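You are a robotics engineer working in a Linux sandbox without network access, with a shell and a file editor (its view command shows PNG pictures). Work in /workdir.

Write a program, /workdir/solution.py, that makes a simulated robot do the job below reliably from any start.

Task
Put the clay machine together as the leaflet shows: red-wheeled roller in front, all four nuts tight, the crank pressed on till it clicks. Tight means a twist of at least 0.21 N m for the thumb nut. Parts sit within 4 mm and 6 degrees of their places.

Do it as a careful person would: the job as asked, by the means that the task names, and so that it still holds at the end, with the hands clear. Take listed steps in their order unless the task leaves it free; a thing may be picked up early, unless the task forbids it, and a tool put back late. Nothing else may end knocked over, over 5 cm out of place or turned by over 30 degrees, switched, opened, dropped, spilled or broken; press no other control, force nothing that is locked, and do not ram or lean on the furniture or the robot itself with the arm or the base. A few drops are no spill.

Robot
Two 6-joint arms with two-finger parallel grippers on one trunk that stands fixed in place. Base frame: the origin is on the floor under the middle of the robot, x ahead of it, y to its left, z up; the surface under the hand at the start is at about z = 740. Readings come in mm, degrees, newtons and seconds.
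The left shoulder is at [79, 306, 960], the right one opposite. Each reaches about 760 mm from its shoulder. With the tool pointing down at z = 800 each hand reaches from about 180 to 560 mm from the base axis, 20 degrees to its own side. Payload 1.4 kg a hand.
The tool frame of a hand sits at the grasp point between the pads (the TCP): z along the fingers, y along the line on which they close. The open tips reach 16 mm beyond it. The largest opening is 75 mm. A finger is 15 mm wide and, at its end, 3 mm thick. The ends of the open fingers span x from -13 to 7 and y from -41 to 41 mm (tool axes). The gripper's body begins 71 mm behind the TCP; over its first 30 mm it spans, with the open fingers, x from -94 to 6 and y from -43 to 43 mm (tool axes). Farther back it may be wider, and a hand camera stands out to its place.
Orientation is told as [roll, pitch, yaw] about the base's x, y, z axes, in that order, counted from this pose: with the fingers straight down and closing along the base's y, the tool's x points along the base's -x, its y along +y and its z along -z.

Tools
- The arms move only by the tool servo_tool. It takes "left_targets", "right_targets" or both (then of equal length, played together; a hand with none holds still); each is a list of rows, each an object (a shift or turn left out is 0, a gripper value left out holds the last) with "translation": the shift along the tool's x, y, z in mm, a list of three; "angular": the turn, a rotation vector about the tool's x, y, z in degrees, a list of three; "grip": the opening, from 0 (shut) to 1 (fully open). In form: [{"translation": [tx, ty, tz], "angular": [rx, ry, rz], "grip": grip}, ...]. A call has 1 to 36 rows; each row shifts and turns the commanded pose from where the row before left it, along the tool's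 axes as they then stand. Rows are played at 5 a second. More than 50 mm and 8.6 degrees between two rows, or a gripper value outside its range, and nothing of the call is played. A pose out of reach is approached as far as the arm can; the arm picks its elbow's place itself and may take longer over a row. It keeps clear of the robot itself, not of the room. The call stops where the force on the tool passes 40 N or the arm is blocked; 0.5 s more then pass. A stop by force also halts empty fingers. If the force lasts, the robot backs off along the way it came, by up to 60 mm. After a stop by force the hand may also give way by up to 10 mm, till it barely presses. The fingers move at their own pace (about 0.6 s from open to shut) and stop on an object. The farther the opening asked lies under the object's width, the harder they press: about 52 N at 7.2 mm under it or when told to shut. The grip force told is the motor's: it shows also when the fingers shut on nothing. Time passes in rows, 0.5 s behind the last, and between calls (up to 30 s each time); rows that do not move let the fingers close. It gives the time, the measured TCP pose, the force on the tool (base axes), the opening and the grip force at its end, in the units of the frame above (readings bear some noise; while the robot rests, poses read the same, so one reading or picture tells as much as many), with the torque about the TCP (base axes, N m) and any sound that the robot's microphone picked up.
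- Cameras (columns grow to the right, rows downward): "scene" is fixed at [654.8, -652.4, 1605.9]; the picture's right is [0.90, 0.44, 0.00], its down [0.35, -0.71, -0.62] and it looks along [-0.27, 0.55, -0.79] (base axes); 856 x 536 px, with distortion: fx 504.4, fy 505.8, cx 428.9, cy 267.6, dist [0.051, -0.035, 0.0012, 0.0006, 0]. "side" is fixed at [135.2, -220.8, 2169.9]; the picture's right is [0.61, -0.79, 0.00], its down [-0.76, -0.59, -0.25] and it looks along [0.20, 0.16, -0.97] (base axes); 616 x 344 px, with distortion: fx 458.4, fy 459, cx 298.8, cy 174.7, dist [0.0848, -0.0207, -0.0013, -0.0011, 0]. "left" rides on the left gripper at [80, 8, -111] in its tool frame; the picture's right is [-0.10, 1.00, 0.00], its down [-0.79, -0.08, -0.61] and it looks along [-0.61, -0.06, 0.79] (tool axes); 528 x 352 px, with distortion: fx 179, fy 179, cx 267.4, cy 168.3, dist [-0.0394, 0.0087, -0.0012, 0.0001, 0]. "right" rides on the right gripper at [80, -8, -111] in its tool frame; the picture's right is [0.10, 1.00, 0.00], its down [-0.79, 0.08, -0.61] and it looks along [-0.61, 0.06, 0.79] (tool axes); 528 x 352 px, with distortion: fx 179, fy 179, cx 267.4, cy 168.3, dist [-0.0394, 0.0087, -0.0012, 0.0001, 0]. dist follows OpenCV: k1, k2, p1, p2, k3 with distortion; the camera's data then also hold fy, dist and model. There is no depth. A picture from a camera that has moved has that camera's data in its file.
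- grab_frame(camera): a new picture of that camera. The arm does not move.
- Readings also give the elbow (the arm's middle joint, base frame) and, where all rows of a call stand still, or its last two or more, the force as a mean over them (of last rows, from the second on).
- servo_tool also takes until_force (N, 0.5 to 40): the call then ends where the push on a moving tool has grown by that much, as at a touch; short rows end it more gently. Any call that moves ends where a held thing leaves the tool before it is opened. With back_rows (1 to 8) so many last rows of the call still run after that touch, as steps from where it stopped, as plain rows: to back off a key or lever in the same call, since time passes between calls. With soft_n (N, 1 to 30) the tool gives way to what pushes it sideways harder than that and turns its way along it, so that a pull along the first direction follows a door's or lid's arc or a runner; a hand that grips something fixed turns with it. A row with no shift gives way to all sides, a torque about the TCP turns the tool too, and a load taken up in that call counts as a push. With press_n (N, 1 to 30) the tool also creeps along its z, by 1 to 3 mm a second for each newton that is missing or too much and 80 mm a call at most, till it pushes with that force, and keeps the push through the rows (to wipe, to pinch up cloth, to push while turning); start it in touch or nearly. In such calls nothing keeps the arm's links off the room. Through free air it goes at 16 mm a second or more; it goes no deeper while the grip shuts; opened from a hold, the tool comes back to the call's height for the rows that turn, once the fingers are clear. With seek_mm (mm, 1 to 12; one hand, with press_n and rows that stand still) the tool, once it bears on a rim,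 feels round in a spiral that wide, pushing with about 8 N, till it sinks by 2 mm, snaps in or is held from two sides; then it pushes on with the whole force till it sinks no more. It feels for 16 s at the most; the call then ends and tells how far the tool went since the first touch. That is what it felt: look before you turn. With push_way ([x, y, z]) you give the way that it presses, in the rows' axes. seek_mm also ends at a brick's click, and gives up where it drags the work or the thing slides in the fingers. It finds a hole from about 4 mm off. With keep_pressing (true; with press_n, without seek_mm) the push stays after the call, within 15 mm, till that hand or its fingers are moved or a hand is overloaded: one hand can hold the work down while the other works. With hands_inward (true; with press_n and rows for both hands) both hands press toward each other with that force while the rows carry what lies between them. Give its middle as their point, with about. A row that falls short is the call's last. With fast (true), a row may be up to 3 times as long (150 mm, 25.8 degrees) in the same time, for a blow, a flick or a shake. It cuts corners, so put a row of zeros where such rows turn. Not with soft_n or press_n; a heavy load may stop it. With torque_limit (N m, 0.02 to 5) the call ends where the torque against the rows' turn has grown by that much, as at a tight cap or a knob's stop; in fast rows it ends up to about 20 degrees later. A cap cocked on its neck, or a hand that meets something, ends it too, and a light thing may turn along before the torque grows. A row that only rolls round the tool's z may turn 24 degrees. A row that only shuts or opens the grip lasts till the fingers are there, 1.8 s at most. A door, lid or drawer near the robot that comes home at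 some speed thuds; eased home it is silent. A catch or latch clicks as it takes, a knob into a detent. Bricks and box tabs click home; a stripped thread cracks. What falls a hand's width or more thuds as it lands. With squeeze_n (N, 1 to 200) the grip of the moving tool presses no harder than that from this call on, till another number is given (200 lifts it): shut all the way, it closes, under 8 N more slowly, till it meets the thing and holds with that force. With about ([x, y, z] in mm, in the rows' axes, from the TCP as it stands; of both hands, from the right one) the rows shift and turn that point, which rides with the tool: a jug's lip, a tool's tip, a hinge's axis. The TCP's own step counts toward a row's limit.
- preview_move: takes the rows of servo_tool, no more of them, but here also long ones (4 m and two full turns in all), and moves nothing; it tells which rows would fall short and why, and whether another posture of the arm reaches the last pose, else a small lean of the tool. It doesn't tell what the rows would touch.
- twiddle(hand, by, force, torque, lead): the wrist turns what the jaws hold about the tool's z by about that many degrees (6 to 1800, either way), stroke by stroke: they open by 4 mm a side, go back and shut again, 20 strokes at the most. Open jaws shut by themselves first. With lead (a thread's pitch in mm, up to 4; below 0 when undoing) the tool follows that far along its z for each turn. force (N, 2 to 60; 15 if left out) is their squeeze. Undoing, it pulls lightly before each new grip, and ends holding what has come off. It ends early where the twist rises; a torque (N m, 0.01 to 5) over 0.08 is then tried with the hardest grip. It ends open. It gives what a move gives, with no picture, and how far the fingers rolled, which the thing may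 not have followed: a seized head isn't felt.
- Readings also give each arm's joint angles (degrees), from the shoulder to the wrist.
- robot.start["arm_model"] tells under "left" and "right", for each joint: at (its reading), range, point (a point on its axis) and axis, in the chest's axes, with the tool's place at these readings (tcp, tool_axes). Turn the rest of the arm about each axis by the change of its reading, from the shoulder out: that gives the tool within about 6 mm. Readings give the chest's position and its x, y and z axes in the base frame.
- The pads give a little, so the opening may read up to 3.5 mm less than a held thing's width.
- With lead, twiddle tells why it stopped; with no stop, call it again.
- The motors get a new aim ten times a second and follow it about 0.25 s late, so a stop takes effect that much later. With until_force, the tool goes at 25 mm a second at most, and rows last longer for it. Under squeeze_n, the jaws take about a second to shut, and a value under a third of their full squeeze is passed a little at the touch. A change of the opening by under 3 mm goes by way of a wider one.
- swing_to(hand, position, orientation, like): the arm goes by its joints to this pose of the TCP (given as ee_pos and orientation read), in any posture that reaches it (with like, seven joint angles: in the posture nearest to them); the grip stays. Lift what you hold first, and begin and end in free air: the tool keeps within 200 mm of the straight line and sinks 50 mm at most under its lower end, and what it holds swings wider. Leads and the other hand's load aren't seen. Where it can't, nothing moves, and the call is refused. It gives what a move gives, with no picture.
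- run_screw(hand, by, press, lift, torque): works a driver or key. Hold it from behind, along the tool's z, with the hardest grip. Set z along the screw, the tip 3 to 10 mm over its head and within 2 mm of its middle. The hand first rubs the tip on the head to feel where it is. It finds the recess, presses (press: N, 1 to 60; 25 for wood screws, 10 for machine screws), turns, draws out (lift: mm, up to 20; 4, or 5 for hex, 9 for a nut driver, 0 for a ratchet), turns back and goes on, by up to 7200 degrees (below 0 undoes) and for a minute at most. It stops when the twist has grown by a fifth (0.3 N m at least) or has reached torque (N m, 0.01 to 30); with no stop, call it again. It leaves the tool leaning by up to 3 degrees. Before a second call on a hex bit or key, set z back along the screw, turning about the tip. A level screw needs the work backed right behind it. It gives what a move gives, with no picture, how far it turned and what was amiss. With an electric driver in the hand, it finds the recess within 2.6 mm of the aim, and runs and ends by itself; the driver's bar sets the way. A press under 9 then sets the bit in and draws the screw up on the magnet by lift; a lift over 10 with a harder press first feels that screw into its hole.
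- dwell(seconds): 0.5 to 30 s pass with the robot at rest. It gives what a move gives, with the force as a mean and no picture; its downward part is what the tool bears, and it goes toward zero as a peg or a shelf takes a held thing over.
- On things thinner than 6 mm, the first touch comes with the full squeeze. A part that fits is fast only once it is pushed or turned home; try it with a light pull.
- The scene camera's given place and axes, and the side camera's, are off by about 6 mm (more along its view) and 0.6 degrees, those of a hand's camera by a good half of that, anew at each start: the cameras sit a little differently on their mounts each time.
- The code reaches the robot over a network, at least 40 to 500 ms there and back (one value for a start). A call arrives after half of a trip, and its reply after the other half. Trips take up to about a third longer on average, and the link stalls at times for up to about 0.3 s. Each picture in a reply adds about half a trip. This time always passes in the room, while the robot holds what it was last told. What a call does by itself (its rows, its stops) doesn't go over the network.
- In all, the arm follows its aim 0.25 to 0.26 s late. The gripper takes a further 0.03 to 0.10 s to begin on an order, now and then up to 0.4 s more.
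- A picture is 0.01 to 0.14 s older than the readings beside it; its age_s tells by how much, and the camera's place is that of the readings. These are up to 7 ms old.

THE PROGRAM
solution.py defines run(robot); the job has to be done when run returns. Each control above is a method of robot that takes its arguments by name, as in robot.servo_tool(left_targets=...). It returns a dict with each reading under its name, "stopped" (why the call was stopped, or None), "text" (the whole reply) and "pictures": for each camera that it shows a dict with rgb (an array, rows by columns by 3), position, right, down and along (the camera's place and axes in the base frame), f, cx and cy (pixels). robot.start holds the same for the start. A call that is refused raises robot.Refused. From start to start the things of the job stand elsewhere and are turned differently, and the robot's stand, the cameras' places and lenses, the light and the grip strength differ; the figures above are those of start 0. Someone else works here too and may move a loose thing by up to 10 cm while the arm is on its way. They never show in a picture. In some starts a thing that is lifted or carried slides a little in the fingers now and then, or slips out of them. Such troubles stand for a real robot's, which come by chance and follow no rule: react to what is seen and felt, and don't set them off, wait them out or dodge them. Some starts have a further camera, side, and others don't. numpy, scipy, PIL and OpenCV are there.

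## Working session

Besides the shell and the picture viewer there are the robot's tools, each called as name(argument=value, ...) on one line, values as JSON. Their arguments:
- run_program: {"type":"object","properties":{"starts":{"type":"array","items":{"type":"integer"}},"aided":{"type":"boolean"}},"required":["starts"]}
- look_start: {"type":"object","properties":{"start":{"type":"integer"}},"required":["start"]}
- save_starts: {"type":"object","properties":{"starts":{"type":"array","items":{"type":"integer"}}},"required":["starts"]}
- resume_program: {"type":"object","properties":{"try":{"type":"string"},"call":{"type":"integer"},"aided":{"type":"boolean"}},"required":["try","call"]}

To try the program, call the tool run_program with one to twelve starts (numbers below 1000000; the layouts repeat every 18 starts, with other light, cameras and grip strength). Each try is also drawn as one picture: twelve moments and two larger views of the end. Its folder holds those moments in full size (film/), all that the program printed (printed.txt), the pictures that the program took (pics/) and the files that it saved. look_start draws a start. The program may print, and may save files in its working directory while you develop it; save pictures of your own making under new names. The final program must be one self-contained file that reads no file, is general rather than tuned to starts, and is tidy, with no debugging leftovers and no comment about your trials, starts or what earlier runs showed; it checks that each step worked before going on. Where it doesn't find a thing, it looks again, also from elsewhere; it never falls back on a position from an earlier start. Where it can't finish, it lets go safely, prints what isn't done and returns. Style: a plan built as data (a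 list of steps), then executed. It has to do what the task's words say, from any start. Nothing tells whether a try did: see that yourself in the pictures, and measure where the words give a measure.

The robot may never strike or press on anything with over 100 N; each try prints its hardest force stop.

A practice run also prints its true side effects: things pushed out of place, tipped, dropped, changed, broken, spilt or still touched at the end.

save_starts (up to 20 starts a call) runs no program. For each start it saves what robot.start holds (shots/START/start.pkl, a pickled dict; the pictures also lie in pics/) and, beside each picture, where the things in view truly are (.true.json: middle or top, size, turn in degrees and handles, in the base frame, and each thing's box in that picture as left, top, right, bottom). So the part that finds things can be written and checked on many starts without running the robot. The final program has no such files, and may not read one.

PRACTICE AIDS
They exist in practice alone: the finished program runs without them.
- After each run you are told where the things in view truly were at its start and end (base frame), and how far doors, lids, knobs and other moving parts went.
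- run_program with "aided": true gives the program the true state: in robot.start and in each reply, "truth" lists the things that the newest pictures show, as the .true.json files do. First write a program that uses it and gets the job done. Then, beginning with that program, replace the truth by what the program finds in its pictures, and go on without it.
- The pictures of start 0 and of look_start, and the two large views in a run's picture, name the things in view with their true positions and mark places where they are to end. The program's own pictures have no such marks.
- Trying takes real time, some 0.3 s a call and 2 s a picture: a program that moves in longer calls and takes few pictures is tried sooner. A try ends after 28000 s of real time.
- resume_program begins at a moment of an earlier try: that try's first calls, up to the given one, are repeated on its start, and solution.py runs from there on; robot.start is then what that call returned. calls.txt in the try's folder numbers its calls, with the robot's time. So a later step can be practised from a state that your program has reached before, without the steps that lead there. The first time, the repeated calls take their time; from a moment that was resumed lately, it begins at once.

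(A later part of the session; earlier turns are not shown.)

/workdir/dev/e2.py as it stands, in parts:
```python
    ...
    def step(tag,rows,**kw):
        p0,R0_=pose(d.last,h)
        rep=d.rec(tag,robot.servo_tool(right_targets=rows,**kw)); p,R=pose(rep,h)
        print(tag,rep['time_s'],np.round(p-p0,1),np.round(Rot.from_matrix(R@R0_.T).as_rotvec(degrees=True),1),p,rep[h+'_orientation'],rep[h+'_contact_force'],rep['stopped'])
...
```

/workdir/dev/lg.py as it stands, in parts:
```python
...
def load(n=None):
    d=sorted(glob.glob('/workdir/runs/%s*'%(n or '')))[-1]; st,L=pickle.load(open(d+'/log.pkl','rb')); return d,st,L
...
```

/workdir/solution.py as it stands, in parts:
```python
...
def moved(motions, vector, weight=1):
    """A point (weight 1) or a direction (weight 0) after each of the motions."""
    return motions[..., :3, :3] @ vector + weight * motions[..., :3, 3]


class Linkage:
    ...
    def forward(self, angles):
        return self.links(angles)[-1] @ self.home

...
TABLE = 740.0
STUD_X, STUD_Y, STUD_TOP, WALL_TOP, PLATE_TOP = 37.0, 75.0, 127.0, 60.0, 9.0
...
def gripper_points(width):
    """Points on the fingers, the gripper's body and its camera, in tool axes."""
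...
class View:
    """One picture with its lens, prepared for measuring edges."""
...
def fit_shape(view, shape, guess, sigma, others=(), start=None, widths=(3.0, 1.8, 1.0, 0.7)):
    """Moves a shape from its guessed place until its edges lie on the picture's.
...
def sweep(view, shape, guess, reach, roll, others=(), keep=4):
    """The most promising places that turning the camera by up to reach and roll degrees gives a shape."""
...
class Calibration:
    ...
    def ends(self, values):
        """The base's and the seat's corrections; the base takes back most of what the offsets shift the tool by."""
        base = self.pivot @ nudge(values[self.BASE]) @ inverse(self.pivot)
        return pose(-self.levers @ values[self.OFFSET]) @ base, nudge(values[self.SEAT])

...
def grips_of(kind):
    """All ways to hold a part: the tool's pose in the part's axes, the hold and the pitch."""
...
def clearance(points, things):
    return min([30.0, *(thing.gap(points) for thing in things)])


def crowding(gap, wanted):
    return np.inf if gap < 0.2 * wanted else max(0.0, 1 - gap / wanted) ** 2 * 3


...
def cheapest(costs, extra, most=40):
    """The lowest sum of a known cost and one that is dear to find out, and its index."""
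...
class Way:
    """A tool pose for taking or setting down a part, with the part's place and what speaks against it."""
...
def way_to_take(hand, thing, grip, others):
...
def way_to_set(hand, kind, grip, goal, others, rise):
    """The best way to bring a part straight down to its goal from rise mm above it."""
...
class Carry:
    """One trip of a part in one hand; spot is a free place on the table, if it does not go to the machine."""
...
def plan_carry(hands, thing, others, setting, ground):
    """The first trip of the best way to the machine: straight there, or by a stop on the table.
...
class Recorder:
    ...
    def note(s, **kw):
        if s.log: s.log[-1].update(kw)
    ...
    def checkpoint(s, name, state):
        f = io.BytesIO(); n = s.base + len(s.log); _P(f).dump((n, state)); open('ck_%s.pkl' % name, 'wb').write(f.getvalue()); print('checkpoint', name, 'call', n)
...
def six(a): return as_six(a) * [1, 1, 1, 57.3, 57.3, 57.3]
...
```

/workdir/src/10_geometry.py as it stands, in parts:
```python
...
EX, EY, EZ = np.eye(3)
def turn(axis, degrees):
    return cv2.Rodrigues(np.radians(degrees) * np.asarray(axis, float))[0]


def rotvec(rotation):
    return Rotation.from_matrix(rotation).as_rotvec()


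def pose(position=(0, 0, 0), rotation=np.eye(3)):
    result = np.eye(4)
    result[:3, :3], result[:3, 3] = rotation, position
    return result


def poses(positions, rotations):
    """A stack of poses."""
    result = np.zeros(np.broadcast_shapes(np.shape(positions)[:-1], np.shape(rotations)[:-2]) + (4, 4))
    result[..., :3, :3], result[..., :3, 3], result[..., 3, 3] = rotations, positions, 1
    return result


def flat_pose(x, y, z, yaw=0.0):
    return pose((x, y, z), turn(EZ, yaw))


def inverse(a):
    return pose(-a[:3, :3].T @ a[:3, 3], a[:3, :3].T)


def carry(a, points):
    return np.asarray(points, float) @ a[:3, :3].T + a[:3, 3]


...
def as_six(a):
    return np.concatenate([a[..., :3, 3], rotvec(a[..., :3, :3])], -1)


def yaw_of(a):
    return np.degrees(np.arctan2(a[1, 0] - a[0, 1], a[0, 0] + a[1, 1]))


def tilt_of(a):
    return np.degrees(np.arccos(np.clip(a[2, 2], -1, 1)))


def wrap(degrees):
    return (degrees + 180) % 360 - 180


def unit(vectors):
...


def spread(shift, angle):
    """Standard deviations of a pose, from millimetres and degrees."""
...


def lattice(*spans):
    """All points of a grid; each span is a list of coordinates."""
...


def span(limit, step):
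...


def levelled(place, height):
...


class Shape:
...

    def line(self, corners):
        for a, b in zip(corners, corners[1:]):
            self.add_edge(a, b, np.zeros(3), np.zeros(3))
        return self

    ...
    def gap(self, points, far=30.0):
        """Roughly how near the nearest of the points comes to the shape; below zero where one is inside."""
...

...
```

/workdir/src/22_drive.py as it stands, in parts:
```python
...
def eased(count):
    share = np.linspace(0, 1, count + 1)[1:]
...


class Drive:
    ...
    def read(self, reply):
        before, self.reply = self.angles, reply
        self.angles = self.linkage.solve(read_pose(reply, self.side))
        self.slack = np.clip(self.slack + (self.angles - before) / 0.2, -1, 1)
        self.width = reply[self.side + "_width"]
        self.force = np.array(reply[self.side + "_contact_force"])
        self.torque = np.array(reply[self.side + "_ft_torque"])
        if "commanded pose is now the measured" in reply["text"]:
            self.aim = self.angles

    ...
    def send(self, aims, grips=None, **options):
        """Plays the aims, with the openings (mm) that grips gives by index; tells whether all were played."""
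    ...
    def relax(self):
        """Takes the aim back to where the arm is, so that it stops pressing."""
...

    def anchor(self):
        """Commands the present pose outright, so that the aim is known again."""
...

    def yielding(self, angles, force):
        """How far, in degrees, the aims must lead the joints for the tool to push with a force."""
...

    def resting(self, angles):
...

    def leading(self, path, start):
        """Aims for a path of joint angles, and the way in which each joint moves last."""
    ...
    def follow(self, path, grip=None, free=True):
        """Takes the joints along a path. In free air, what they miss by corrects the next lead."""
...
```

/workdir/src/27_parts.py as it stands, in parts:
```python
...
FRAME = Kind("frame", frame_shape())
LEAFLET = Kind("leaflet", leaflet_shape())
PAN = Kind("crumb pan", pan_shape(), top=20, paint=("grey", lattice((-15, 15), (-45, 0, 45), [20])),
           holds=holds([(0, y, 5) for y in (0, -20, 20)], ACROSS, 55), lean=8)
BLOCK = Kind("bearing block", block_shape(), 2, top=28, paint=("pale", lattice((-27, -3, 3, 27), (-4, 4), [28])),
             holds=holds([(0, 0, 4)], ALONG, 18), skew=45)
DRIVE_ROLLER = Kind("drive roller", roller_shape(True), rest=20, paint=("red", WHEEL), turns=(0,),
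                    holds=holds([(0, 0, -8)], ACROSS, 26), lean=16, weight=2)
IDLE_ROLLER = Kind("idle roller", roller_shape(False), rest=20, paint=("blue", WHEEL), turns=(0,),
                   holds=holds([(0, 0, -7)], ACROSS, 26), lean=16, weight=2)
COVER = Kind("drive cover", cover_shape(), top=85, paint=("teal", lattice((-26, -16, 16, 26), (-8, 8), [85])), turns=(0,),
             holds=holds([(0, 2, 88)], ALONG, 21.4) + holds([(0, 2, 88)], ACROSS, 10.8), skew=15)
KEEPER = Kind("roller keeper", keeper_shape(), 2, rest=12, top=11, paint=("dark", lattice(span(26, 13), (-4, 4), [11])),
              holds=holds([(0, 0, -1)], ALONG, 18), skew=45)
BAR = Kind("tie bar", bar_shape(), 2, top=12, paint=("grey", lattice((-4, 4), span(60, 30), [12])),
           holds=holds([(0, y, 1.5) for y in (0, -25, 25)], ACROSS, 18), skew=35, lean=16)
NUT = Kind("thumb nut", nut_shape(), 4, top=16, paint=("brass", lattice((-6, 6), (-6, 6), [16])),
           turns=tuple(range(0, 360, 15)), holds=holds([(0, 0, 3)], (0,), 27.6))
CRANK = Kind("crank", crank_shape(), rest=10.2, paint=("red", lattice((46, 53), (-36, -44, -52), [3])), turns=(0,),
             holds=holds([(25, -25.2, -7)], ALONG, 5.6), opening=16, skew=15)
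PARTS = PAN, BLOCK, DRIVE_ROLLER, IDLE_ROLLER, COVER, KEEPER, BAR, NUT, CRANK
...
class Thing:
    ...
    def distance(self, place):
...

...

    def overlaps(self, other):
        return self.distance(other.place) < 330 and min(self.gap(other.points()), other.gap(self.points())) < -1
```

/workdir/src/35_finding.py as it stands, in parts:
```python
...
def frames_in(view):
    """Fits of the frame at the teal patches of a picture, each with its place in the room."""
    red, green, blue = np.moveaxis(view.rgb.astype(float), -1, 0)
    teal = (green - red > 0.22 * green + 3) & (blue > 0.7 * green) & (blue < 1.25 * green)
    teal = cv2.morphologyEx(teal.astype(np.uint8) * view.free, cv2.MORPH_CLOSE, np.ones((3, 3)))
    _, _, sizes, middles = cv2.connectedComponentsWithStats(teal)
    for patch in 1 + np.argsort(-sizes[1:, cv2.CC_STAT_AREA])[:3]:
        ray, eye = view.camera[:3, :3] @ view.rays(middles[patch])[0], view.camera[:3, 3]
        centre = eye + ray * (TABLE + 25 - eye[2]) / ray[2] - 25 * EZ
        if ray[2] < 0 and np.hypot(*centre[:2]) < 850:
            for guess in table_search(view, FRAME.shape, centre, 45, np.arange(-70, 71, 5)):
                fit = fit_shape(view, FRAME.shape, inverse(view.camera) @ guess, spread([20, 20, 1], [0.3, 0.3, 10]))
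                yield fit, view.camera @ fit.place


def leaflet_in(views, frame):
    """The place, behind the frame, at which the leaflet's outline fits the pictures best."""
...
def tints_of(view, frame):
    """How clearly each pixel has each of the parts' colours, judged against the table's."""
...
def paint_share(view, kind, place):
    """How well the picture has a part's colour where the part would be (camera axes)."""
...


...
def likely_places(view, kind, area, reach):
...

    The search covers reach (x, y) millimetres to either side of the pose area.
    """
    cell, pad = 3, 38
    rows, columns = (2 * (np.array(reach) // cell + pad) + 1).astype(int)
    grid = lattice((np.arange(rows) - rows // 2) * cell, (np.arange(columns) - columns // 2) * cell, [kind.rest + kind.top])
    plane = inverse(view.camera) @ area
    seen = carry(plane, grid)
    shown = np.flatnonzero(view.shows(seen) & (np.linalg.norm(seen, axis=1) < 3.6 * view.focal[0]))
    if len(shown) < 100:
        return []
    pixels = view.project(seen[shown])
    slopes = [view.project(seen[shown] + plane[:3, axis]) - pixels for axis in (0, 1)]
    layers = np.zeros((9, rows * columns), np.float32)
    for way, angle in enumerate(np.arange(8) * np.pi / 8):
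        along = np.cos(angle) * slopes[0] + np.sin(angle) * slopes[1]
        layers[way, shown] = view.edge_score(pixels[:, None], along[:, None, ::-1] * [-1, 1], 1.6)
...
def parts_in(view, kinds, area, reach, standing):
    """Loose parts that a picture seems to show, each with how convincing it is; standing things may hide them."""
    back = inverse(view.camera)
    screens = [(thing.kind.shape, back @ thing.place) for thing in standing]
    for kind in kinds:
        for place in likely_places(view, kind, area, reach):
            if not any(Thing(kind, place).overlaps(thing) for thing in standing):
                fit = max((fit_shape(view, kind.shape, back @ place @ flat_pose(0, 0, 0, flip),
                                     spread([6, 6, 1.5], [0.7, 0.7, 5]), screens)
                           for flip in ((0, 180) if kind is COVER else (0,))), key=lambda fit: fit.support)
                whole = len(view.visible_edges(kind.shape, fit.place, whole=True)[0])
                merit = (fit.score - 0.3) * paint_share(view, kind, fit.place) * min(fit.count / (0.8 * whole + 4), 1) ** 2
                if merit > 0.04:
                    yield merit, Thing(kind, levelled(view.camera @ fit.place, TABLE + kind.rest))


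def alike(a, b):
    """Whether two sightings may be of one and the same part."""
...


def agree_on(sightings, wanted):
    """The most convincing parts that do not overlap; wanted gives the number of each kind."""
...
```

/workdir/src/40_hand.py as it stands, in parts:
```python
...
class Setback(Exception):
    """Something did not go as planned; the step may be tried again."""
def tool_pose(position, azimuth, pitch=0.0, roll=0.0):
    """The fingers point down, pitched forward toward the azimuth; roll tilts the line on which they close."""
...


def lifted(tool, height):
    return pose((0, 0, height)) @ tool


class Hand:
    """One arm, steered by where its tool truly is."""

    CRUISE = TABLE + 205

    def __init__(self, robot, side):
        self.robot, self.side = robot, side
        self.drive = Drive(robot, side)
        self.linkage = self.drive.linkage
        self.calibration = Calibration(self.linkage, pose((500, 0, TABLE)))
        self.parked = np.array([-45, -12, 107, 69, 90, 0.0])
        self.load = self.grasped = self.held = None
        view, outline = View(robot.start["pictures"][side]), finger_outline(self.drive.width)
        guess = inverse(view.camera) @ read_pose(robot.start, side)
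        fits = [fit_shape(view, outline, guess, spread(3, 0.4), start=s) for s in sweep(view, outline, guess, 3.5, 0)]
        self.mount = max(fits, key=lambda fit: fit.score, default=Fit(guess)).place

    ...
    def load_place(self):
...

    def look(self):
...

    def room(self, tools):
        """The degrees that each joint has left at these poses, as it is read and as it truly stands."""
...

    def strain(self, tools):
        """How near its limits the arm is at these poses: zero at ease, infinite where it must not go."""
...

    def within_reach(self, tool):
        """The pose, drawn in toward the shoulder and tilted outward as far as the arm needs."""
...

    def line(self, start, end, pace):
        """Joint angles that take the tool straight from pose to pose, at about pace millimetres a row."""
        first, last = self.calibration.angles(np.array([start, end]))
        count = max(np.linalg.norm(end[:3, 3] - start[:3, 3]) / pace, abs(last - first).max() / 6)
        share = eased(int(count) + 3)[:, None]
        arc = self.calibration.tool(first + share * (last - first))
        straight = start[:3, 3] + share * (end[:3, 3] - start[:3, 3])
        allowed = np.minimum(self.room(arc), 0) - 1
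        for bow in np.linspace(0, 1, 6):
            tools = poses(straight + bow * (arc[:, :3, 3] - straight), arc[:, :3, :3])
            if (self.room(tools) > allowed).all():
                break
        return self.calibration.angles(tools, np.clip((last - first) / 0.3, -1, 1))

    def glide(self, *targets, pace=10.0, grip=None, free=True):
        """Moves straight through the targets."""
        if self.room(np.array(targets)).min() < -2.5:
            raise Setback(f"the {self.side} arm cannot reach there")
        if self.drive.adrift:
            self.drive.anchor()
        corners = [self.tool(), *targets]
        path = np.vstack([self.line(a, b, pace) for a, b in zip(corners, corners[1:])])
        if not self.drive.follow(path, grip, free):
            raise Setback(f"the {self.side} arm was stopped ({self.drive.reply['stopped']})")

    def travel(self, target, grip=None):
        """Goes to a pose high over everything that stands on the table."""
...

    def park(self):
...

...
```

```bash
cd /workdir && python - <<'E'
def edit(p,*pairs):
    s=open(p).read()
    for a,b in pairs:
        if isinstance(a,tuple): a=s[s.index(a[0]):s.index(a[1]) if a[1] else None]
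        assert a in s,(p,a); s=s.replace(a,b)
    open(p,'w').write(s)
open('/workdir/dev/ed.py','w').write('''def edit(p,*pairs):
    p='/workdir/'+p; s=open(p).read()
    for a,b in pairs:
        if isinstance(a,tuple):
            i=s.index(a[0]); a=s[i:s.index(a[1],i) if a[1] else None]
        assert s.count(a)==1,(p,a,s.count(a)); s=s.replace(a,b)
    open(p,'w').write(s)
''')
exec(open('/workdir/dev/ed.py').read())
edit('src/35_finding.py',
('''                fit = fit_shape(view, FRAME.shape, inverse(view.camera) @ guess, spread([20, 20, 1], [0.3, 0.3, 10]))
                yield fit, view.camera @ fit.place
''','''                for shift in (0, -18, 18):
                    fit = fit_shape(view, FRAME.shape, inverse(view.camera) @ guess @ pose((0, shift, 0)),
                                    spread([20, 20, 1], [0.3, 0.3, 10]))
                    if fit.score > 0.45:
                        yield fit.score, levelled(view.camera @ fit.place, TABLE)
'''),
('"""Fits of the frame at the teal patches of a picture, each with its place in the room."""','"""Places at which the frame fits the teal patches of a picture, each with its score."""'),
("< 3.6 * view.focal[0]","< 4.5 * view.focal[0]"),
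("if not any(Thing(kind, place).overlaps(thing) for thing in standing):","if not any(Thing(kind, place).overlaps(thing, 4 if thing.kind is LEAFLET else -1) for thing in standing):"),
)
edit('src/27_parts.py',(("    def overlaps(",None),'''    def overlaps(self, other, margin=-1.0):
        return self.distance(other.place) < 330 and min(self.gap(other.points()), other.gap(self.points())) < margin
'''))
edit('src/10_geometry.py',("def inverse(a):",'''def shifted(a, shift):
    return pose(shift) @ a


def lifted(a, height):
    return shifted(a, height * EZ)


def inverse(a):'''))
edit('src/40_hand.py',(("def lifted(","class Hand"),''),
("        self.load = self.grasped = self.held = None\n","        self.load = self.grasped = self.held = self.hold = None\n"),
(("    def line(self","    def glide"),'''    def line(self, start, end, pace):
        """Joint angles that take the tool straight from pose to pose, at about pace millimetres a row."""
        first, last = self.calibration.angles(np.array([start, end]))
        count = max(np.linalg.norm(end[:3, 3] - start[:3, 3]) / pace, abs(last - first).max() / 6)
        share = eased(int(count) + 3)[:, None]
        arc = self.calibration.tool(first + share * (last - first))
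        straight = start[:3, 3] + share * (end[:3, 3] - start[:3, 3])
        allowed = np.minimum(self.room(arc), 0) - 1
        for bow in np.linspace(0, 1, 6):
            tools = poses(straight + bow * (arc[:, :3, 3] - straight), arc[:, :3, :3])
            if (self.room(tools) > allowed).all():
                break
        return self.calibration.angles(tools, np.clip((last - first) / 0.3, -1, 1))

    def curve(self, tools):
        """Joint angles for a close sequence of poses."""
        return self.calibration.angles(tools, np.clip(np.gradient(self.calibration.angles(tools), axis=0) / 0.1, -1, 1))

'''))
edit('src/22_drive.py',
("        if \"commanded pose is now","        self.heard = str(reply.get(\"heard\", \"\"))\n        if \"commanded pose is now"),
)
E
cat > src/50_bench.py <<'E'
# ---------------------------------------------------------------- keeping track of the table

# Where a hand looks: a point in the machine's axes, then the hand's swing, pitch and distance.
BEARINGS = [((0, 10, 50), 0, 20, 205), ((0, 10, 50), 65, 15, 170), ((0, 10, 50), -60, 20, 170)]
LOOKOUTS = [((x, side * y, 0), 0, pitch, 215) for side in (1, -1) for x, y, pitch in ((0, 260, 0), (-160, 200, -5))]


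class Bench:
    """The two hands, and what they know about the things on the table."""

    def __init__(self, robot):
        self.robot = robot
        self.hands = [Hand(robot, side) for side in ("left", "right")]
        self.fixed = {name: View(picture).camera for name, picture in robot.start["pictures"].items()
                      if name not in ("left", "right")}
        self.things, self.phantoms = [], []
        self.frame = self.ground = None

    def get_ready(self):
        """Finds the frame, shows it to the hands from several sides, and finds the loose parts."""
        views = self.find_frame()
        self.things += [self.frame, Thing(LEAFLET, leaflet_in(views, self.frame.place), True)]
        self.hands = [hand for hand in self.hands if hand.distance(self.frame.place[:3, 3]) < 760]
        for hand in self.hands:
            for spot in BEARINGS:
                self.look_at(hand, *spot)
            views += [self.look_at(hand, *spot) for spot in LOOKOUTS if self.nearest_hand(spot[0]) is hand]
        self.take_stock(views)
        self.ground = ConvexHull(np.vstack([thing.points()[:, :2] for thing in self.things if thing.kind is not LEAFLET]))

    def overview(self):
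        """New pictures from the cameras that are fixed in the room."""
        views = {name: View(self.robot.grab_frame(camera=name)["pictures"][name]) for name in self.fixed}
        for name, view in views.items():
            view.camera = self.fixed[name]
        return views

    def find_frame(self):
        """Places the frame, and lines the fixed cameras up with it; gives their pictures."""
        views = [(name, View(self.robot.start["pictures"][name])) for name in self.fixed]
        for hand in self.hands:
            hand.park()
        views += self.overview().items()
        found = [(score, name, place) for name, view in views for score, place in frames_in(view)]
        for hand, heading in product(self.hands, (-30, 0, 35)):
            if not found:
                self.make_way(hand)
                hand.travel(hand.calibration.tool(np.r_[-heading * np.sign(hand.linkage.points[0, 1]), hand.parked[1:]]))
                found = [(score, hand.side, place) for score, place in frames_in(hand.look())]
        if not found:
            raise Setback("the machine's frame is nowhere to be seen")
        found.sort(key=lambda sighting: -sighting[0])
        self.robot.note(frames=found)  # dev
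        self.frame = Thing(FRAME, found[0][2], True)
        for name in self.fixed:
            agreeing = [place for _, camera, place in found if camera == name and self.frame.distance(place) < 60]
            if agreeing:
                self.fixed[name] = self.frame.place @ inverse(agreeing[0]) @ self.fixed[name]
        for name, view in views:
            view.camera = self.fixed[name]
        return [view for _, view in views]

    def others(self, *things):
        """All that stands or lies, but for the given things."""
        return [other for other in self.things if other not in things and all(other is not hand.load for hand in self.hands)]

    def nearest_hand(self, point):
        return min(self.hands, key=lambda hand: hand.distance(carry(self.frame.place, point)))

    def make_way(self, hand=None):
        """Takes the other hand out of the way of this one."""
        for other in self.hands:
            if other is not hand and abs(other.drive.angles - other.parked)[0] > 3:
                other.park()

    def screens(self, hand, view, thing):
        """What may hide a thing from a camera, as shapes with their places in the camera's axes."""
        back = inverse(view.camera)
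        near = [(other.kind.shape, back @ other.place) for other in self.others(thing)
                if other.kind is not LEAFLET and other.distance(thing.place) < 200]
        return near + ([] if hand.load in (None, thing) else [(hand.load.kind.shape, hand.mount @ hand.held)])

    def refit(self, hand, view, thing, sigma, place=None):
        """Fits a thing near the place where it is believed to be; sigma is how far it may have moved."""
        shape, screens = thing.kind.shape, self.screens(hand, view, thing)
        guess = inverse(view.camera) @ (thing.place if place is None else place)
        doubt = hand.calibration.doubt(hand.drive.angles, hand.drive.slack, inverse(hand.mount) @ guess)
        doubt = 4 * doubt + np.diag(sigma ** 2)
        reach = 1.5 * np.degrees(np.sqrt(np.diag(doubt)[:3].max()) / np.linalg.norm(guess[:3, 3]))
        roll = 1.5 * np.degrees(np.sqrt(doubt[5, 5]))
        starts = [guess, *(sweep(view, shape, guess, min(reach, 12), min(roll, 9), screens) if reach > 1.2 else [])]
        return max((fit_shape(view, shape, guess, doubt, screens, start) for start in starts), key=lambda fit: fit.support)

    def learn(self, hand, view, fit, place, loose=0):
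        hand.calibration.learn(hand.drive.angles, hand.drive.slack, inverse(hand.mount) @ fit.place,
                               fit.covariance + loose, place)
        view.camera = hand.tool() @ inverse(hand.mount)

    def observe(self, hand):
        """Takes a picture; where it shows the frame well, that tells where the hand truly is."""
        view = hand.look()
        fit = self.refit(hand, view, self.frame, spread(1, 0.3))
        before = hand.tool()  # dev
        if fit.score > 0.42 and fit.count > 80:
            self.learn(hand, view, fit, self.frame.place)
        view.tints = tints_of(view, self.frame.place)
        self.robot.note(frame=(fit.score, fit.count), camera=view.camera, mount=hand.mount, moved=as_six(inverse(before) @ hand.tool()))  # dev
        return view

    def look_at(self, hand, point, swing, pitch, distance):
        """Takes a picture of a point (machine axes), with the hand swung sideways and pitched forward."""
        point = carry(self.frame.place, point)
        toward = point - hand.linkage.points[0]
        heading = np.degrees(np.arctan2(toward[1], toward[0]))
        self.make_way(hand)
        hand.travel(hand.within_reach(tool_pose(point, heading + swing, pitch) @ pose((-15, 0, -distance))))
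        return self.observe(hand)

    def missing(self):
        """How many parts of each kind are not accounted for."""
        counts = {kind: kind.count - sum(thing.kind is kind for thing in self.things) for kind in PARTS}
        return {kind: count for kind, count in counts.items() if count > 0}

    def take_stock(self, views):
        """Looks through pictures for the parts that are not accounted for."""
        wanted, sightings = self.missing(), []
        for view in views:
            view.tints = tints_of(view, self.frame.place)
            sightings += parts_in(view, wanted, self.frame.place @ pose((-20, 0, 0)), (290, 540), self.others())
        self.things += agree_on([(merit, thing) for merit, thing in sightings
                                 if sum(alike(thing, phantom) for phantom in self.phantoms) < 2], wanted)
        self.robot.note(stock=[(t.kind.name, t.place, t.merit) for t in self.things if t.kind in wanted and not t.fitted])  # dev

    def lose(self, thing):
        """Gives up the belief in a thing's place."""
        self.things.remove(thing)
        self.phantoms.append(thing)

    def search(self, kind):
        """Looks from one place after another until all parts of a kind are accounted for."""
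        if kind in self.missing():
            self.make_way()
            self.take_stock(self.overview().values())
        for swing, spot in product((0, 40), LOOKOUTS):
            if kind in self.missing():
                self.take_stock([self.look_at(self.nearest_hand(spot[0]), spot[0], swing, *spot[2:])])

    def locate(self, hand, view, thing, sigma):
        """Finds a lying part again in a picture."""
        kind = thing.kind
        fit = self.refit(hand, view, thing, sigma)
        if kind is COVER:
            reverse = self.refit(hand, view, thing, sigma, thing.place @ flat_pose(0, 0, 0, 180))
            self.robot.note(reverse=(fit.support, reverse.support))  # dev
            fit = reverse if reverse.support > 1.1 * fit.support else fit
        self.robot.note(part=(kind.name, fit.score, fit.count, view.camera @ fit.place), paint=paint_share(view, kind, fit.place))  # dev
        if fit.score < 0.4 or paint_share(view, kind, fit.place) < 0.3:
            return False
        level = np.diag(spread([99, 99, 0.4], [0.3, 0.3, 60]) ** 2)
        self.learn(hand, view, fit, levelled(view.camera @ fit.place, TABLE + kind.rest), level)
        thing.place = levelled(view.camera @ fit.place, TABLE + kind.rest)
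        return True

    def check_load(self, hand, view):
        """Sees how the part sits between the pads, where it may have slid or swung."""
        shape, expected = hand.load.kind.shape, hand.mount @ hand.grasped
        back = hand.grasped[:3, :3].T
        turned = np.kron(np.eye(2), back)
        turned[:3, 3:] = back @ np.cross(np.eye(3), -hand.grasped[:3, 3])
        rock = 2.5 if hand.hold.width > 30 else 0.6
        firm, loose = (turned @ np.diag(sigma ** 2) @ turned.T
                       for sigma in (spread([0.6, 0.3, 0.6], [rock, 0.5, rock]), spread([8, 0.4, 8], [rock, 12, rock])))
        fit = fit_shape(view, shape, expected, firm, widths=(2, 1.2, 0.7))
        slides = [hand.mount @ pose((x, 0, z), turn(EY, swing)) @ hand.grasped
                  for x, z, swing in [(0, 0, 0), *lattice((-4, 4), (-3, 5), (-8, 0, 8))]]
        slid = max((fit_shape(view, shape, expected, loose, start=start) for start in slides), key=lambda f: f.support)
        before = fit  # dev
        if slid.score > 0.35 and slid.support > 1.4 * fit.support:
            fit, hand.grasped = slid, inverse(hand.mount) @ slid.place
        hand.held = inverse(hand.mount) @ fit.place
        self.robot.note(load=(hand.load.kind.name, fit.score, fit.count, hand.held, as_six(inverse(expected) @ fit.place), fit is slid, (before.support, slid.support), as_six(inverse(expected) @ slid.place)))  # dev
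        return fit.score > 0.25

    def inspect(self, hand, thing, rise):
        """Where a part lies that was let go up to rise mm over its place in the machine."""
        view = self.observe(hand)
        guess, screens = inverse(view.camera) @ thing.place, self.screens(hand, view, thing)
        fits = [fit_shape(view, thing.kind.shape, guess @ pose((0, 0, height)), spread([1.2, 1.2, 5], [2, 2, 1.5]), screens)
                for height in np.arange(0, rise + 8, 8)]
        fit = max(fits, key=lambda fit: fit.support * (1.25 if fit is fits[0] else 1))
        self.robot.note(part=(thing.kind.name, fit.score, fit.count, view.camera @ fit.place), seen=as_six(inverse(guess) @ fit.place))  # dev
        return view.camera @ fit.place if fit.score > 0.35 else None
E
cat > src/60_handling.py <<'E'
# ---------------------------------------------------------------- taking and setting down

def close_on(hand, thing, grip, way):
    """Comes down around a part and shuts the fingers on it."""
    aim = way.tool
    hand.glide(aim, pace=6, grip=way.opening)
    for _ in range(3):
        miss = hand.tool()[:3, 3] - way.tool[:3, 3]
        hand.robot.note(miss=miss)  # dev
        if np.hypot(*miss[:2]) < 3 and -3 < miss[2] < 1.5:
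            break
        aim = shifted(aim, -0.6 * np.clip(miss, -4, 4))
        hand.glide(lifted(aim, 12), aim, pace=5, free=False)
    width = hand.grip(0)
    if not grip.width - 4 < width < grip.width + 3:
        hand.grip(way.opening)
        raise Setback(f"the fingers closed to {width:.0f} mm on the {thing.kind.name}")
    tool, hold = hand.tool(), pose(grip.spot + 5 * EZ, turn(EZ, grip.azimuth))
    lying, across = way.place @ hold, tool[:3, 1]
    along = unit(np.cross(across, EZ))
    squared = np.c_[along, across, np.cross(along, across)] if grip.width < 30 else lying[:3, :3]
    centred = lying[:3, 3] - across * ((lying[:3, 3] - tool[:3, 3]) @ across)
    hand.grasped = hand.held = inverse(tool) @ pose(centred, squared) @ inverse(hold)
    hand.load, hand.hold, hand.drive.weight = thing, grip, thing.kind.weight


def take(bench, trip):
    """Picks a part up from where it lies."""
    hand, thing, grip = trip.hand, trip.thing, trip.grip

    def way():
        found = way_to_take(hand, thing, grip, bench.others(thing))
        if found.tool is None:
            raise Setback(f"the {thing.kind.name} cannot be taken as planned")
        return found

    bench.robot.tag = "take " + thing.kind.name  # dev
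    bench.make_way(hand)
    for move, height, sigma in ((hand.travel, 75, spread([9, 9, 1], [0.5, 0.5, 4])),
                                (hand.glide, 28, spread([2, 2, 0.5], [0.5, 0.5, 1]))):
        chosen = way()
        move(hand.within_reach(lifted(chosen.tool, height)), grip=chosen.opening)
        view = bench.observe(hand)
        if not bench.locate(hand, view, thing, sigma):
            bench.lose(thing)
            bench.take_stock([view])
            raise Setback(f"the {thing.kind.name} is not where it was")
    close_on(hand, thing, grip, way())
    hand.glide(hand.within_reach(lifted(hand.tool(), 45)))


def let_go(hand, place, wider=7.0):
    """Opens the fingers a little and draws them up clear of the part."""
    thing, hand.load, hand.drive.weight = hand.load, None, 0.0
    thing.place = place
    hand.drive.relax()
    hand.grip(hand.drive.width + wider)
    tool = hand.tool()
    hand.glide(lifted(tool, 25), hand.within_reach(lifted(tool, 70)), pace=8, free=False)


def hover(bench, hand, place):
    """Brings the held part to a place in the air, and makes sure how it is held."""
    hand.travel(hand.within_reach(place @ inverse(hand.held)))
    if not bench.check_load(hand, bench.observe(hand)):
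        raise Setback(f"the {hand.load.kind.name} does not sit in the fingers as it should")


def lay_down(bench, hand, spot):
    bench.robot.tag = "lay"  # dev
    hand.travel(hand.within_reach(lifted(spot, 40) @ inverse(hand.held)))
    bench.check_load(hand, bench.observe(hand))
    hand.glide(hand.within_reach(lifted(spot, -3) @ inverse(hand.held)), pace=5, free=False)
    let_go(hand, levelled(hand.load_place(), spot[2, 3]), 16)


# ---------------------------------------------------------------- fitting parts into the machine

def find_way_in(bench, hand, mouth, axes=np.eye(3), doubt=(1.0, 0.8), catch=1.4):
    """Brings the held part against the mouth of a close fit, touch by touch, until it sinks in.

    The part goes in against the third of the axes (machine axes). Along the first two, doubt is how far the mouth
    may lie off, and catch how near the part must come. Each touch on the rim makes the spots around it less likely.
    """
    axes = bench.frame.place[:3, :3] @ axes
    out = axes[:, 2]
    spots = lattice(span(6, 0.4), span(6, 0.4))
    chances = (1 + ((spots / doubt) ** 2).sum(1) / 4) ** -3
    caught = np.exp(-0.5 * ((spots[:, None] - spots) ** 2).sum(2) / np.hypot(0.6 * catch, 0.5) ** 2)
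    drift, twist = np.zeros(2), 0.0
    for touch in range(20):
        wanted = spots[(caught @ chances).argmax()]
        swivel = (0, 0, 0, 0, 0.5, -0.5)[touch % 6] * (1 + touch // 12)
        aim = pose(mouth[:3, 3] + axes[:, :2] @ (wanted - drift), turn(out, swivel - twist) @ mouth[:3, :3]) @ inverse(hand.held)
        hand.glide(shifted(aim, 9 * out), shifted(aim, -10 * out), pace=4, free=False)
        place = hand.load_place()
        landed = axes.T @ (place[:3, 3] - mouth[:3, 3])
        bench.robot.note(touch=(wanted, landed, wrap(yaw_of(place) - yaw_of(mouth))))  # dev
        if landed[2] < -4.5:
            return
        chances = chances * (1 - 0.85 * np.exp(-(((spots - landed[:2]) ** 2).sum(1) / catch ** 2) ** 2))
        drift += 0.5 * np.clip(landed[:2] - wanted, -3, 3)
        twist += 0.4 * np.clip(np.degrees(rotvec(place[:3, :3] @ mouth[:3, :3].T) @ out) - swivel, -1, 1)
        if touch % 3 == 2:
            hand.glide(shifted(hand.tool(), 18 * out), free=False)
            bench.check_load(hand, bench.observe(hand))
    hand.glide(shifted(hand.tool(), 25 * out), free=False)
    raise Setback(f"the {hand.load.kind.name} does not go in")


def onto_studs(bench, hand, mouth):
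    """Starts a part on its studs; gives the mouth's place as it was felt."""
    find_way_in(bench, hand, mouth)
    return shifted(mouth, (hand.load_place() - mouth)[:3, 3] * (1, 1, 0))


def into_slots(bench, hand, mouth):
    """Starts a roller between the blocks: one end first and against its block, then the other."""
    along, back = bench.frame.place[:3, 1], inverse(hand.held)
    tilts = {end: pose(mouth[:3, 3], turn(bench.frame.place[:3, 0], -5 * end) @ mouth[:3, :3]) @ back for end in (1, -1)}
    end = min(tilts, key=lambda end: hand.strain(lifted(tilts[end], 10)))
    clear = shifted(tilts[end], -2.5 * end * along)
    hand.glide(lifted(clear, 16), clear, pace=4, free=False)
    bench.robot.note(touch=(np.zeros(2), as_six(inverse(mouth) @ hand.load_place())[:3], end))  # dev
    level = shifted(mouth, 3 * end * along)
    hand.glide(shifted(tilts[end], 4 * end * along), lifted(level, -9) @ back, pace=3, free=False)
    bench.robot.note(touch=(np.zeros(2), as_six(inverse(mouth) @ hand.load_place())[:3], end))  # dev
    return mouth


def into_bay(bench, hand, mouth):
    """Starts a part that has room around it; gives the place to aim at so that it arrives in the middle."""
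    hand.glide(lifted(mouth, -10) @ inverse(hand.held), pace=8)
    return shifted(mouth, -0.6 * np.clip((hand.load_place() - mouth)[:3, 3], -2, 2) * (1, 1, 0))


def release_height(bench, hand, tool):
    """How high above a pose the fingers have room to open."""
    points = carry(tool, gripper_points(round(hand.hold.width + 5)))
    return next((h for h in range(0, 22, 2) if clearance(points + h * EZ, bench.others()) > 0.3), 22)


def lower(bench, hand, goal):
    """Slides the held part down to its goal in stages, easing off where it binds; tells what is left."""
    stalls = 0
    while True:
        place = hand.load_place()
        left = place[2, 3] - goal[2, 3]
        if left < 1.5 or stalls == 3:
            return left
        aim = lifted(goal, max(left - 18, -4)) @ inverse(hand.held)
        hand.glide(*([lifted(goal, left + 5) @ inverse(hand.held)] if stalls else []), aim, pace=5, free=False)
        stalls = stalls + 1 if place[2, 3] - hand.load_place()[2, 3] < min(5, left / 2) else 0
        bench.robot.note(seat=(goal[2, 3] - TABLE, as_six(inverse(goal) @ hand.load_place())))  # dev


def set_in(bench, hand, step):
    """Brings the held part down to its seat, lets go of it and sees that it lies right; if not, it starts over."""
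    thing, grip = hand.load, hand.hold
    bench.robot.tag = "set " + thing.kind.name  # dev
    for _ in range(3):
        way = step.way(bench, hand, grip)
        if way.tool is None:
            raise Setback(f"the {thing.kind.name} cannot be set in as planned")
        goal = way.tool @ inverse(grip.tool)
        hover(bench, hand, lifted(goal, step.entry + 20))
        goal = lifted(step.start(bench, hand, lifted(goal, step.entry)), -step.entry)
        lower(bench, hand, lifted(goal, release_height(bench, hand, goal @ inverse(hand.held))))
        rise = hand.load_place()[2, 3] - way.place[2, 3]
        let_go(hand, way.place)
        seen = bench.inspect(hand, thing, rise)
        if seen is None:
            bench.lose(thing)
            raise Setback(f"the {thing.kind.name} is not in the machine")
        if seen[2, 3] - way.place[2, 3] < 5.5 and tilt_of(seen) < 5:
            thing.fitted = True
            return
        place = lifted(way.place, seen[2, 3] - way.place[2, 3])
        again = Way(0, place @ inverse(way.place) @ way.tool, place, grip.width + 10)
        hand.glide(hand.within_reach(lifted(again.tool, 30)), grip=again.opening)
        close_on(hand, thing, grip, again)
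        hand.glide(lifted(way.tool, step.entry + 12), free=False)
    raise Setback(f"the {thing.kind.name} does not settle in its place")
E
cat > src/65_nuts.py <<'E'
# ---------------------------------------------------------------- tightening the nuts

THREAD_PITCH, THREAD_LENGTH = 1.25, 7.5
TIGHT, AIMED_TWIST = 0.21, 0.3


def around(seat, azimuths, heights, grip):
    """The poses of a hand that holds a nut at these azimuths and heights over its seat."""
    azimuths, heights = np.broadcast_arrays(azimuths, heights)
    return np.array([seat @ flat_pose(0, 0, height, azimuth) for azimuth, height in zip(azimuths, heights)]) @ grip.tool


def best_stroke(bench, nut, seat):
    """The hand and grip that turn a nut best, and the azimuths at which a stroke begins and ends."""
    azimuths, strokes = np.arange(175, -180, -5), []
    for hand, grip in product(bench.hands, grips_of(NUT)):
        tools = around(seat, azimuths, 0, grip)
        fine = np.maximum(hand.strain(tools), hand.strain(lifted(tools, 16))) < 1.3
        points = gripper_points(46)
        for index in np.flatnonzero(fine):
            fine[index] = clearance(carry(tools[index], points[points[:, 2] < -10]), bench.others(nut)) > 5
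        edges = np.flatnonzero(np.diff(np.r_[0, fine, 0])).reshape(-1, 2)
        for first, beyond in edges:
            middle, half = azimuths[first:beyond].mean(), min(2.5 * (beyond - first - 1), 85)
            strokes.append((2 * half - 2 * max(grip.pitch - 22, 0) - max(15 - grip.pitch, 0), hand, grip, middle + half, middle - half))
    if not strokes:
        raise Setback("no hand can turn the nut")
    return max(strokes, key=lambda stroke: stroke[0])[1:]


def arc(start, end):
    """Azimuths, row by row, of a turn that begins and ends gently."""
    steps = np.r_[0.4, np.ones(int(abs(end - start) / 7.4)), 0.6, 0.25]
    return start + (end - start) * np.cumsum(steps) / steps.sum()


def tighten(bench, nut, seat):
    """Turns a nut down its stud stroke by stroke, until two grips in a row meet the twist that is asked for."""
    hand, grip, first, last = best_stroke(bench, nut, seat)
    drive = hand.drive
    bench.robot.tag = "tighten"  # dev
    bench.make_way(hand)
    hand.travel(hand.within_reach(around(seat, [first], 45, grip)[0]), grip=46)
    bench.observe(hand)

    def azimuth():
        return yaw_of(inverse(seat) @ hand.tool() @ inverse(grip.tool))

    turned, drift, stops = 0.0, np.zeros(3), 0
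    while turned < 1.6 * 360 * THREAD_LENGTH / THREAD_PITCH and stops < 6:
        height = max(THREAD_LENGTH - THREAD_PITCH * turned / 360, 0)
        if turned:
            back = arc(azimuth(), first)
            heights = height + 10 * np.r_[np.minimum(np.arange(1, len(back) + 1) / 3, 1), 1 - eased(4)]
            drive.follow(hand.curve(shifted(around(seat, np.r_[back, [first] * 4], heights, grip), -drift)), free=False)
        else:
            hand.glide(around(seat, [first], height, grip)[0], pace=6)
        miss = (hand.tool() - around(seat, [first], height, grip)[0])[:3, 3]
        drift += 0.6 * np.clip(miss, -5, 5)
        bench.robot.note(miss=miss)  # dev
        if np.linalg.norm(miss) > 5:
            turned += 0.1
            stops += 0.5
            continue
        if not grip.width - 4 < hand.grip(0) < grip.width + 3:
            hand.grip(46)
            raise Setback("the fingers do not meet the nut")
        aims, _ = drive.leading(hand.curve(around(seat, arc(first, last), height - 3, grip)), drive.angles)
        drive.send([*aims, aims[-1]], torque_limit=AIMED_TWIST)
        stroke, twist, stopped = first - azimuth(), drive.torque[2], "torque" in str(drive.reply["stopped"])
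        turned += max(stroke, 0.1)
        bench.robot.note(stroke=(stroke, turned, twist, drive.reply["stopped"]))  # dev
        if drive.adrift:
            drive.anchor()
        drive.send([drive.resting(drive.angles), drive.resting(drive.angles)], {1: 46})
        if stopped and stops >= 1 and stroke < 30:
            hand.glide(lifted(hand.tool(), 25), hand.within_reach(lifted(hand.tool(), 70)), free=False)
            return turned, twist
        stops = stops + 1 if stopped else 0
    raise Setback("the nut does not come tight")


def screw_on(bench, hand, step):
    """Starts the held nut on its stud and tightens it."""
    nut, seat = hand.load, bench.frame.place @ pose(step.seat)
    bench.robot.tag = "set nut"  # dev
    way = step.way(bench, hand, hand.hold)
    if way.tool is None:
        raise Setback("the nut cannot be set on as planned")
    hover(bench, hand, lifted(way.place, step.entry + 20))
    lower(bench, hand, lifted(onto_studs(bench, hand, lifted(way.place, step.entry)), THREAD_LENGTH - step.entry))
    let_go(hand, seat, 16)
    nut.fitted = True
    print("   tight", tighten(bench, nut, seat))  # dev
E
cat > src/70_crank.py <<'E'
# ---------------------------------------------------------------- pressing the crank on

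def way_to_press(hand, grip, seat, others, reach):
    """The best way to bring the crank to its seat from reach mm outside; it may stand at any angle on its shaft."""
    angles = np.arange(-30, 91, 7.5)
    places = np.array([seat @ pose(rotation=turn(EY, angle)) for angle in angles])
    tools = places @ grip.tool
    outside = shifted(tools, -reach * seat[:3, 1])
    costs = np.maximum(hand.strain(tools), hand.strain(outside)) + (90 - angles) / 200

    def crowded(index):
        points = carry(tools[index], gripper_points(round(grip.width + 8)))
        return crowding(min(clearance(points, others), points[:, 2].min() - TABLE), 8)

    cost, index = cheapest(costs, crowded)
    return Way() if index is None else Way(cost, tools[index], places[index])


def press_on(bench, hand, step):
    """Starts the held crank on the shaft and presses it home, harder and harder until it clicks."""
    crank, drive, out = hand.load, hand.drive, -bench.frame.place[:3, 1]
    bench.robot.tag = "crank"  # dev
    way = step.way(bench, hand, hand.hold)
    if way.tool is None:
        raise Setback("the crank cannot be brought to its shaft as planned")
    hover(bench, hand, shifted(way.place, (step.entry + 18) * out))
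    find_way_in(bench, hand, shifted(way.place, step.entry * out), np.c_[EX, EZ, -EY], (1.2, 1.4))
    offset = (hand.load_place() - way.place)[:3, 3]
    home = hand.calibration.angles(shifted(way.place, offset - out * (offset @ out)) @ inverse(hand.held))
    lead = drive.leading([home], hand.calibration.angles(shifted(hand.tool(), 10 * out)))[0][0]
    for force in range(0, 33, 4):
        drive.send(np.linspace(drive.aim, lead + drive.yielding(home, -force * out), 5)[[1, 2, 3, 4, 4]])
        print("   press", force, six(inverse(way.place) @ hand.load_place()), drive.force, drive.width, drive.heard, drive.reply["stopped"], [(t["centre"], t["yaw"], t["tilt"]) for t in drive.reply.get("truth", []) if t["name"] in ("crank", "drive roller")])  # dev
        if "click" in drive.heard or drive.reply["stopped"]:
            break
    clicked = "click" in drive.heard
    drive.send(np.linspace(drive.aim, drive.resting(drive.angles), 6)[1:])
    let_go(hand, way.place, 10)
    crank.fitted = True
E
cat > src/80_plan.py <<'E'
# ---------------------------------------------------------------- the plan

@dataclass
class Step:
    name: str
    kind: Kind
    seat: tuple                   # its place in the machine's axes
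    entry: float                  # how far from its seat it meets the machine
    fit: object = set_in
    start: object = onto_studs

    def way(self, bench, hand, grip):
        seat = bench.frame.place @ pose(self.seat)
        others = [thing for thing in bench.others() if thing.fitted or thing.kind is not self.kind]
        if self.fit is press_on:
            return way_to_press(hand, grip, seat, others, self.entry + 12)
        return way_to_set(hand, self.kind, grip, seat, others, self.entry + 12)


PLAN = [
    Step("crumb pan", PAN, (0, 0, 8.5), 40, start=into_bay),
    Step("left bearing block", BLOCK, (0, STUD_Y, 60), 67),
    Step("right bearing block", BLOCK, (0, -STUD_Y, 60), 67),
    Step("red-wheeled roller", DRIVE_ROLLER, (-13.5, 0, 72), 27, start=into_slots),
    Step("blue-wheeled roller", IDLE_ROLLER, (13.5, 0, 72), 27, start=into_slots),
    Step("drive cover", COVER, (0, 103.5, 8), 80, start=into_bay),
    Step("left roller keeper", KEEPER, (0, STUD_Y, 88), 39),
    Step("right roller keeper", KEEPER, (0, -STUD_Y, 88), 39),
    Step("rear tie bar", BAR, (STUD_X, 0, 99.5), 27.5),
    Step("front tie bar", BAR, (-STUD_X, 0, 99.5), 27.5),
    Step("rear left nut", NUT, (STUD_X, STUD_Y, 111.5), 15.5, screw_on),
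    Step("front left nut", NUT, (-STUD_X, STUD_Y, 111.5), 15.5, screw_on),
    Step("rear right nut", NUT, (STUD_X, -STUD_Y, 111.5), 15.5, screw_on),
    Step("front right nut", NUT, (-STUD_X, -STUD_Y, 111.5), 15.5, screw_on),
    Step("crank", CRANK, (-13.5, -94, 72), 15, press_on),
]


def choose_trip(bench, step):
    """The best first trip among all loose parts of the step's kind."""
    seat = bench.frame.place @ pose(step.seat)
    trips = [Carry(np.inf)]
    for thing in bench.things:
        if thing.kind is step.kind and not thing.fitted:
            trip = plan_carry(bench.hands, thing, bench.others(thing), lambda hand, grip: step.way(bench, hand, grip).cost,
                              bench.ground)
            trip.cost += thing.distance(seat) / 1000
            trips.append(trip)
    if len(trips) == 1:
        raise Setback(f"no {step.kind.name} is to be seen")
    trip = min(trips, key=lambda trip: trip.cost)
    if trip.cost == np.inf:
        raise Setback(f"no hand can bring the {step.kind.name} to its place")
    return trip


def free_hands(bench):
    """Lays back what a hand still holds, and notes what it has lost."""
    for hand in bench.hands:
        if hand.load is not None and hand.grip(0) < hand.hold.width - 4:
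            bench.things.remove(hand.load)
            hand.load, hand.drive.weight = None, 0.0
        if hand.load is not None:
            lay_down(bench, hand, hand.load.place)


def carry_out(bench, step):
    """Does one step of the plan, trying again after each setback; tells whether it is done."""
    for _ in range(8):
        try:
            free_hands(bench)
            bench.search(step.kind)
            trip = choose_trip(bench, step)
            print(step.name, trip.hand.side, "cost %.1f" % trip.cost, "az", trip.grip.azimuth, "pitch", trip.grip.pitch, trip.grip.spot, None if trip.spot is None else six(trip.spot))  # dev
            take(bench, trip)
            if trip.spot is None:
                step.fit(bench, trip.hand, step)
                return True
            lay_down(bench, trip.hand, trip.spot)
        except (Setback, bench.robot.Refused) as setback:
            print(f"{step.name}: {setback}")
    return False
E
cat > dev/x7.py <<'E'
def run(robot):
    b=Bench(robot); b.get_ready(); print('missing',[k.name for k in b.missing()])
    for i in (1,2,3,6,7,14,9,13):
        robot.checkpoint(str(i),(b,i))
        if not carry_out(b,PLAN[i]): break
    b.make_way(); b.overview()
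E
dev/mk.sh dev/x7.py; python -m pyflakes solution.py 2>&1 | head; python dev/d2.py '024_start9'
```

```text
python3.13: No module named pyflakes
runs/024_start9 t 4.6 60.6 leaf [ 863.38 -238.17    1.22] [([845.0, -234.0], 1.0)] per view [6, 12, 7, 12, 2, 5, 2, 1, 5, 9, 6, 3, 0, 2]
  , pan 0.68/2, block 0.30/1, keeper 1.17/1, bar 1.23/1, block 0.45/3, keeper 0.98/1, bar 0.82/2, roller 0.39/2, roller 0.66/2, cover 0.64/3, crank 0.64/1, nut 0.60/2, nut 0.77/0, nut 0.67/1, nut 0.68/1
   WRONG [] rivals [('bearing block', np.float64(0.5), 40), ('crumb pan', np.float64(0.48), 56), ('bearing block', np.float64(0.39), 8), ('bearing block', np.float64(0.39), 25), ('roller keeper', np.float64(0.36), 78), ('tie bar', np.float64(0.28), 132)]
```

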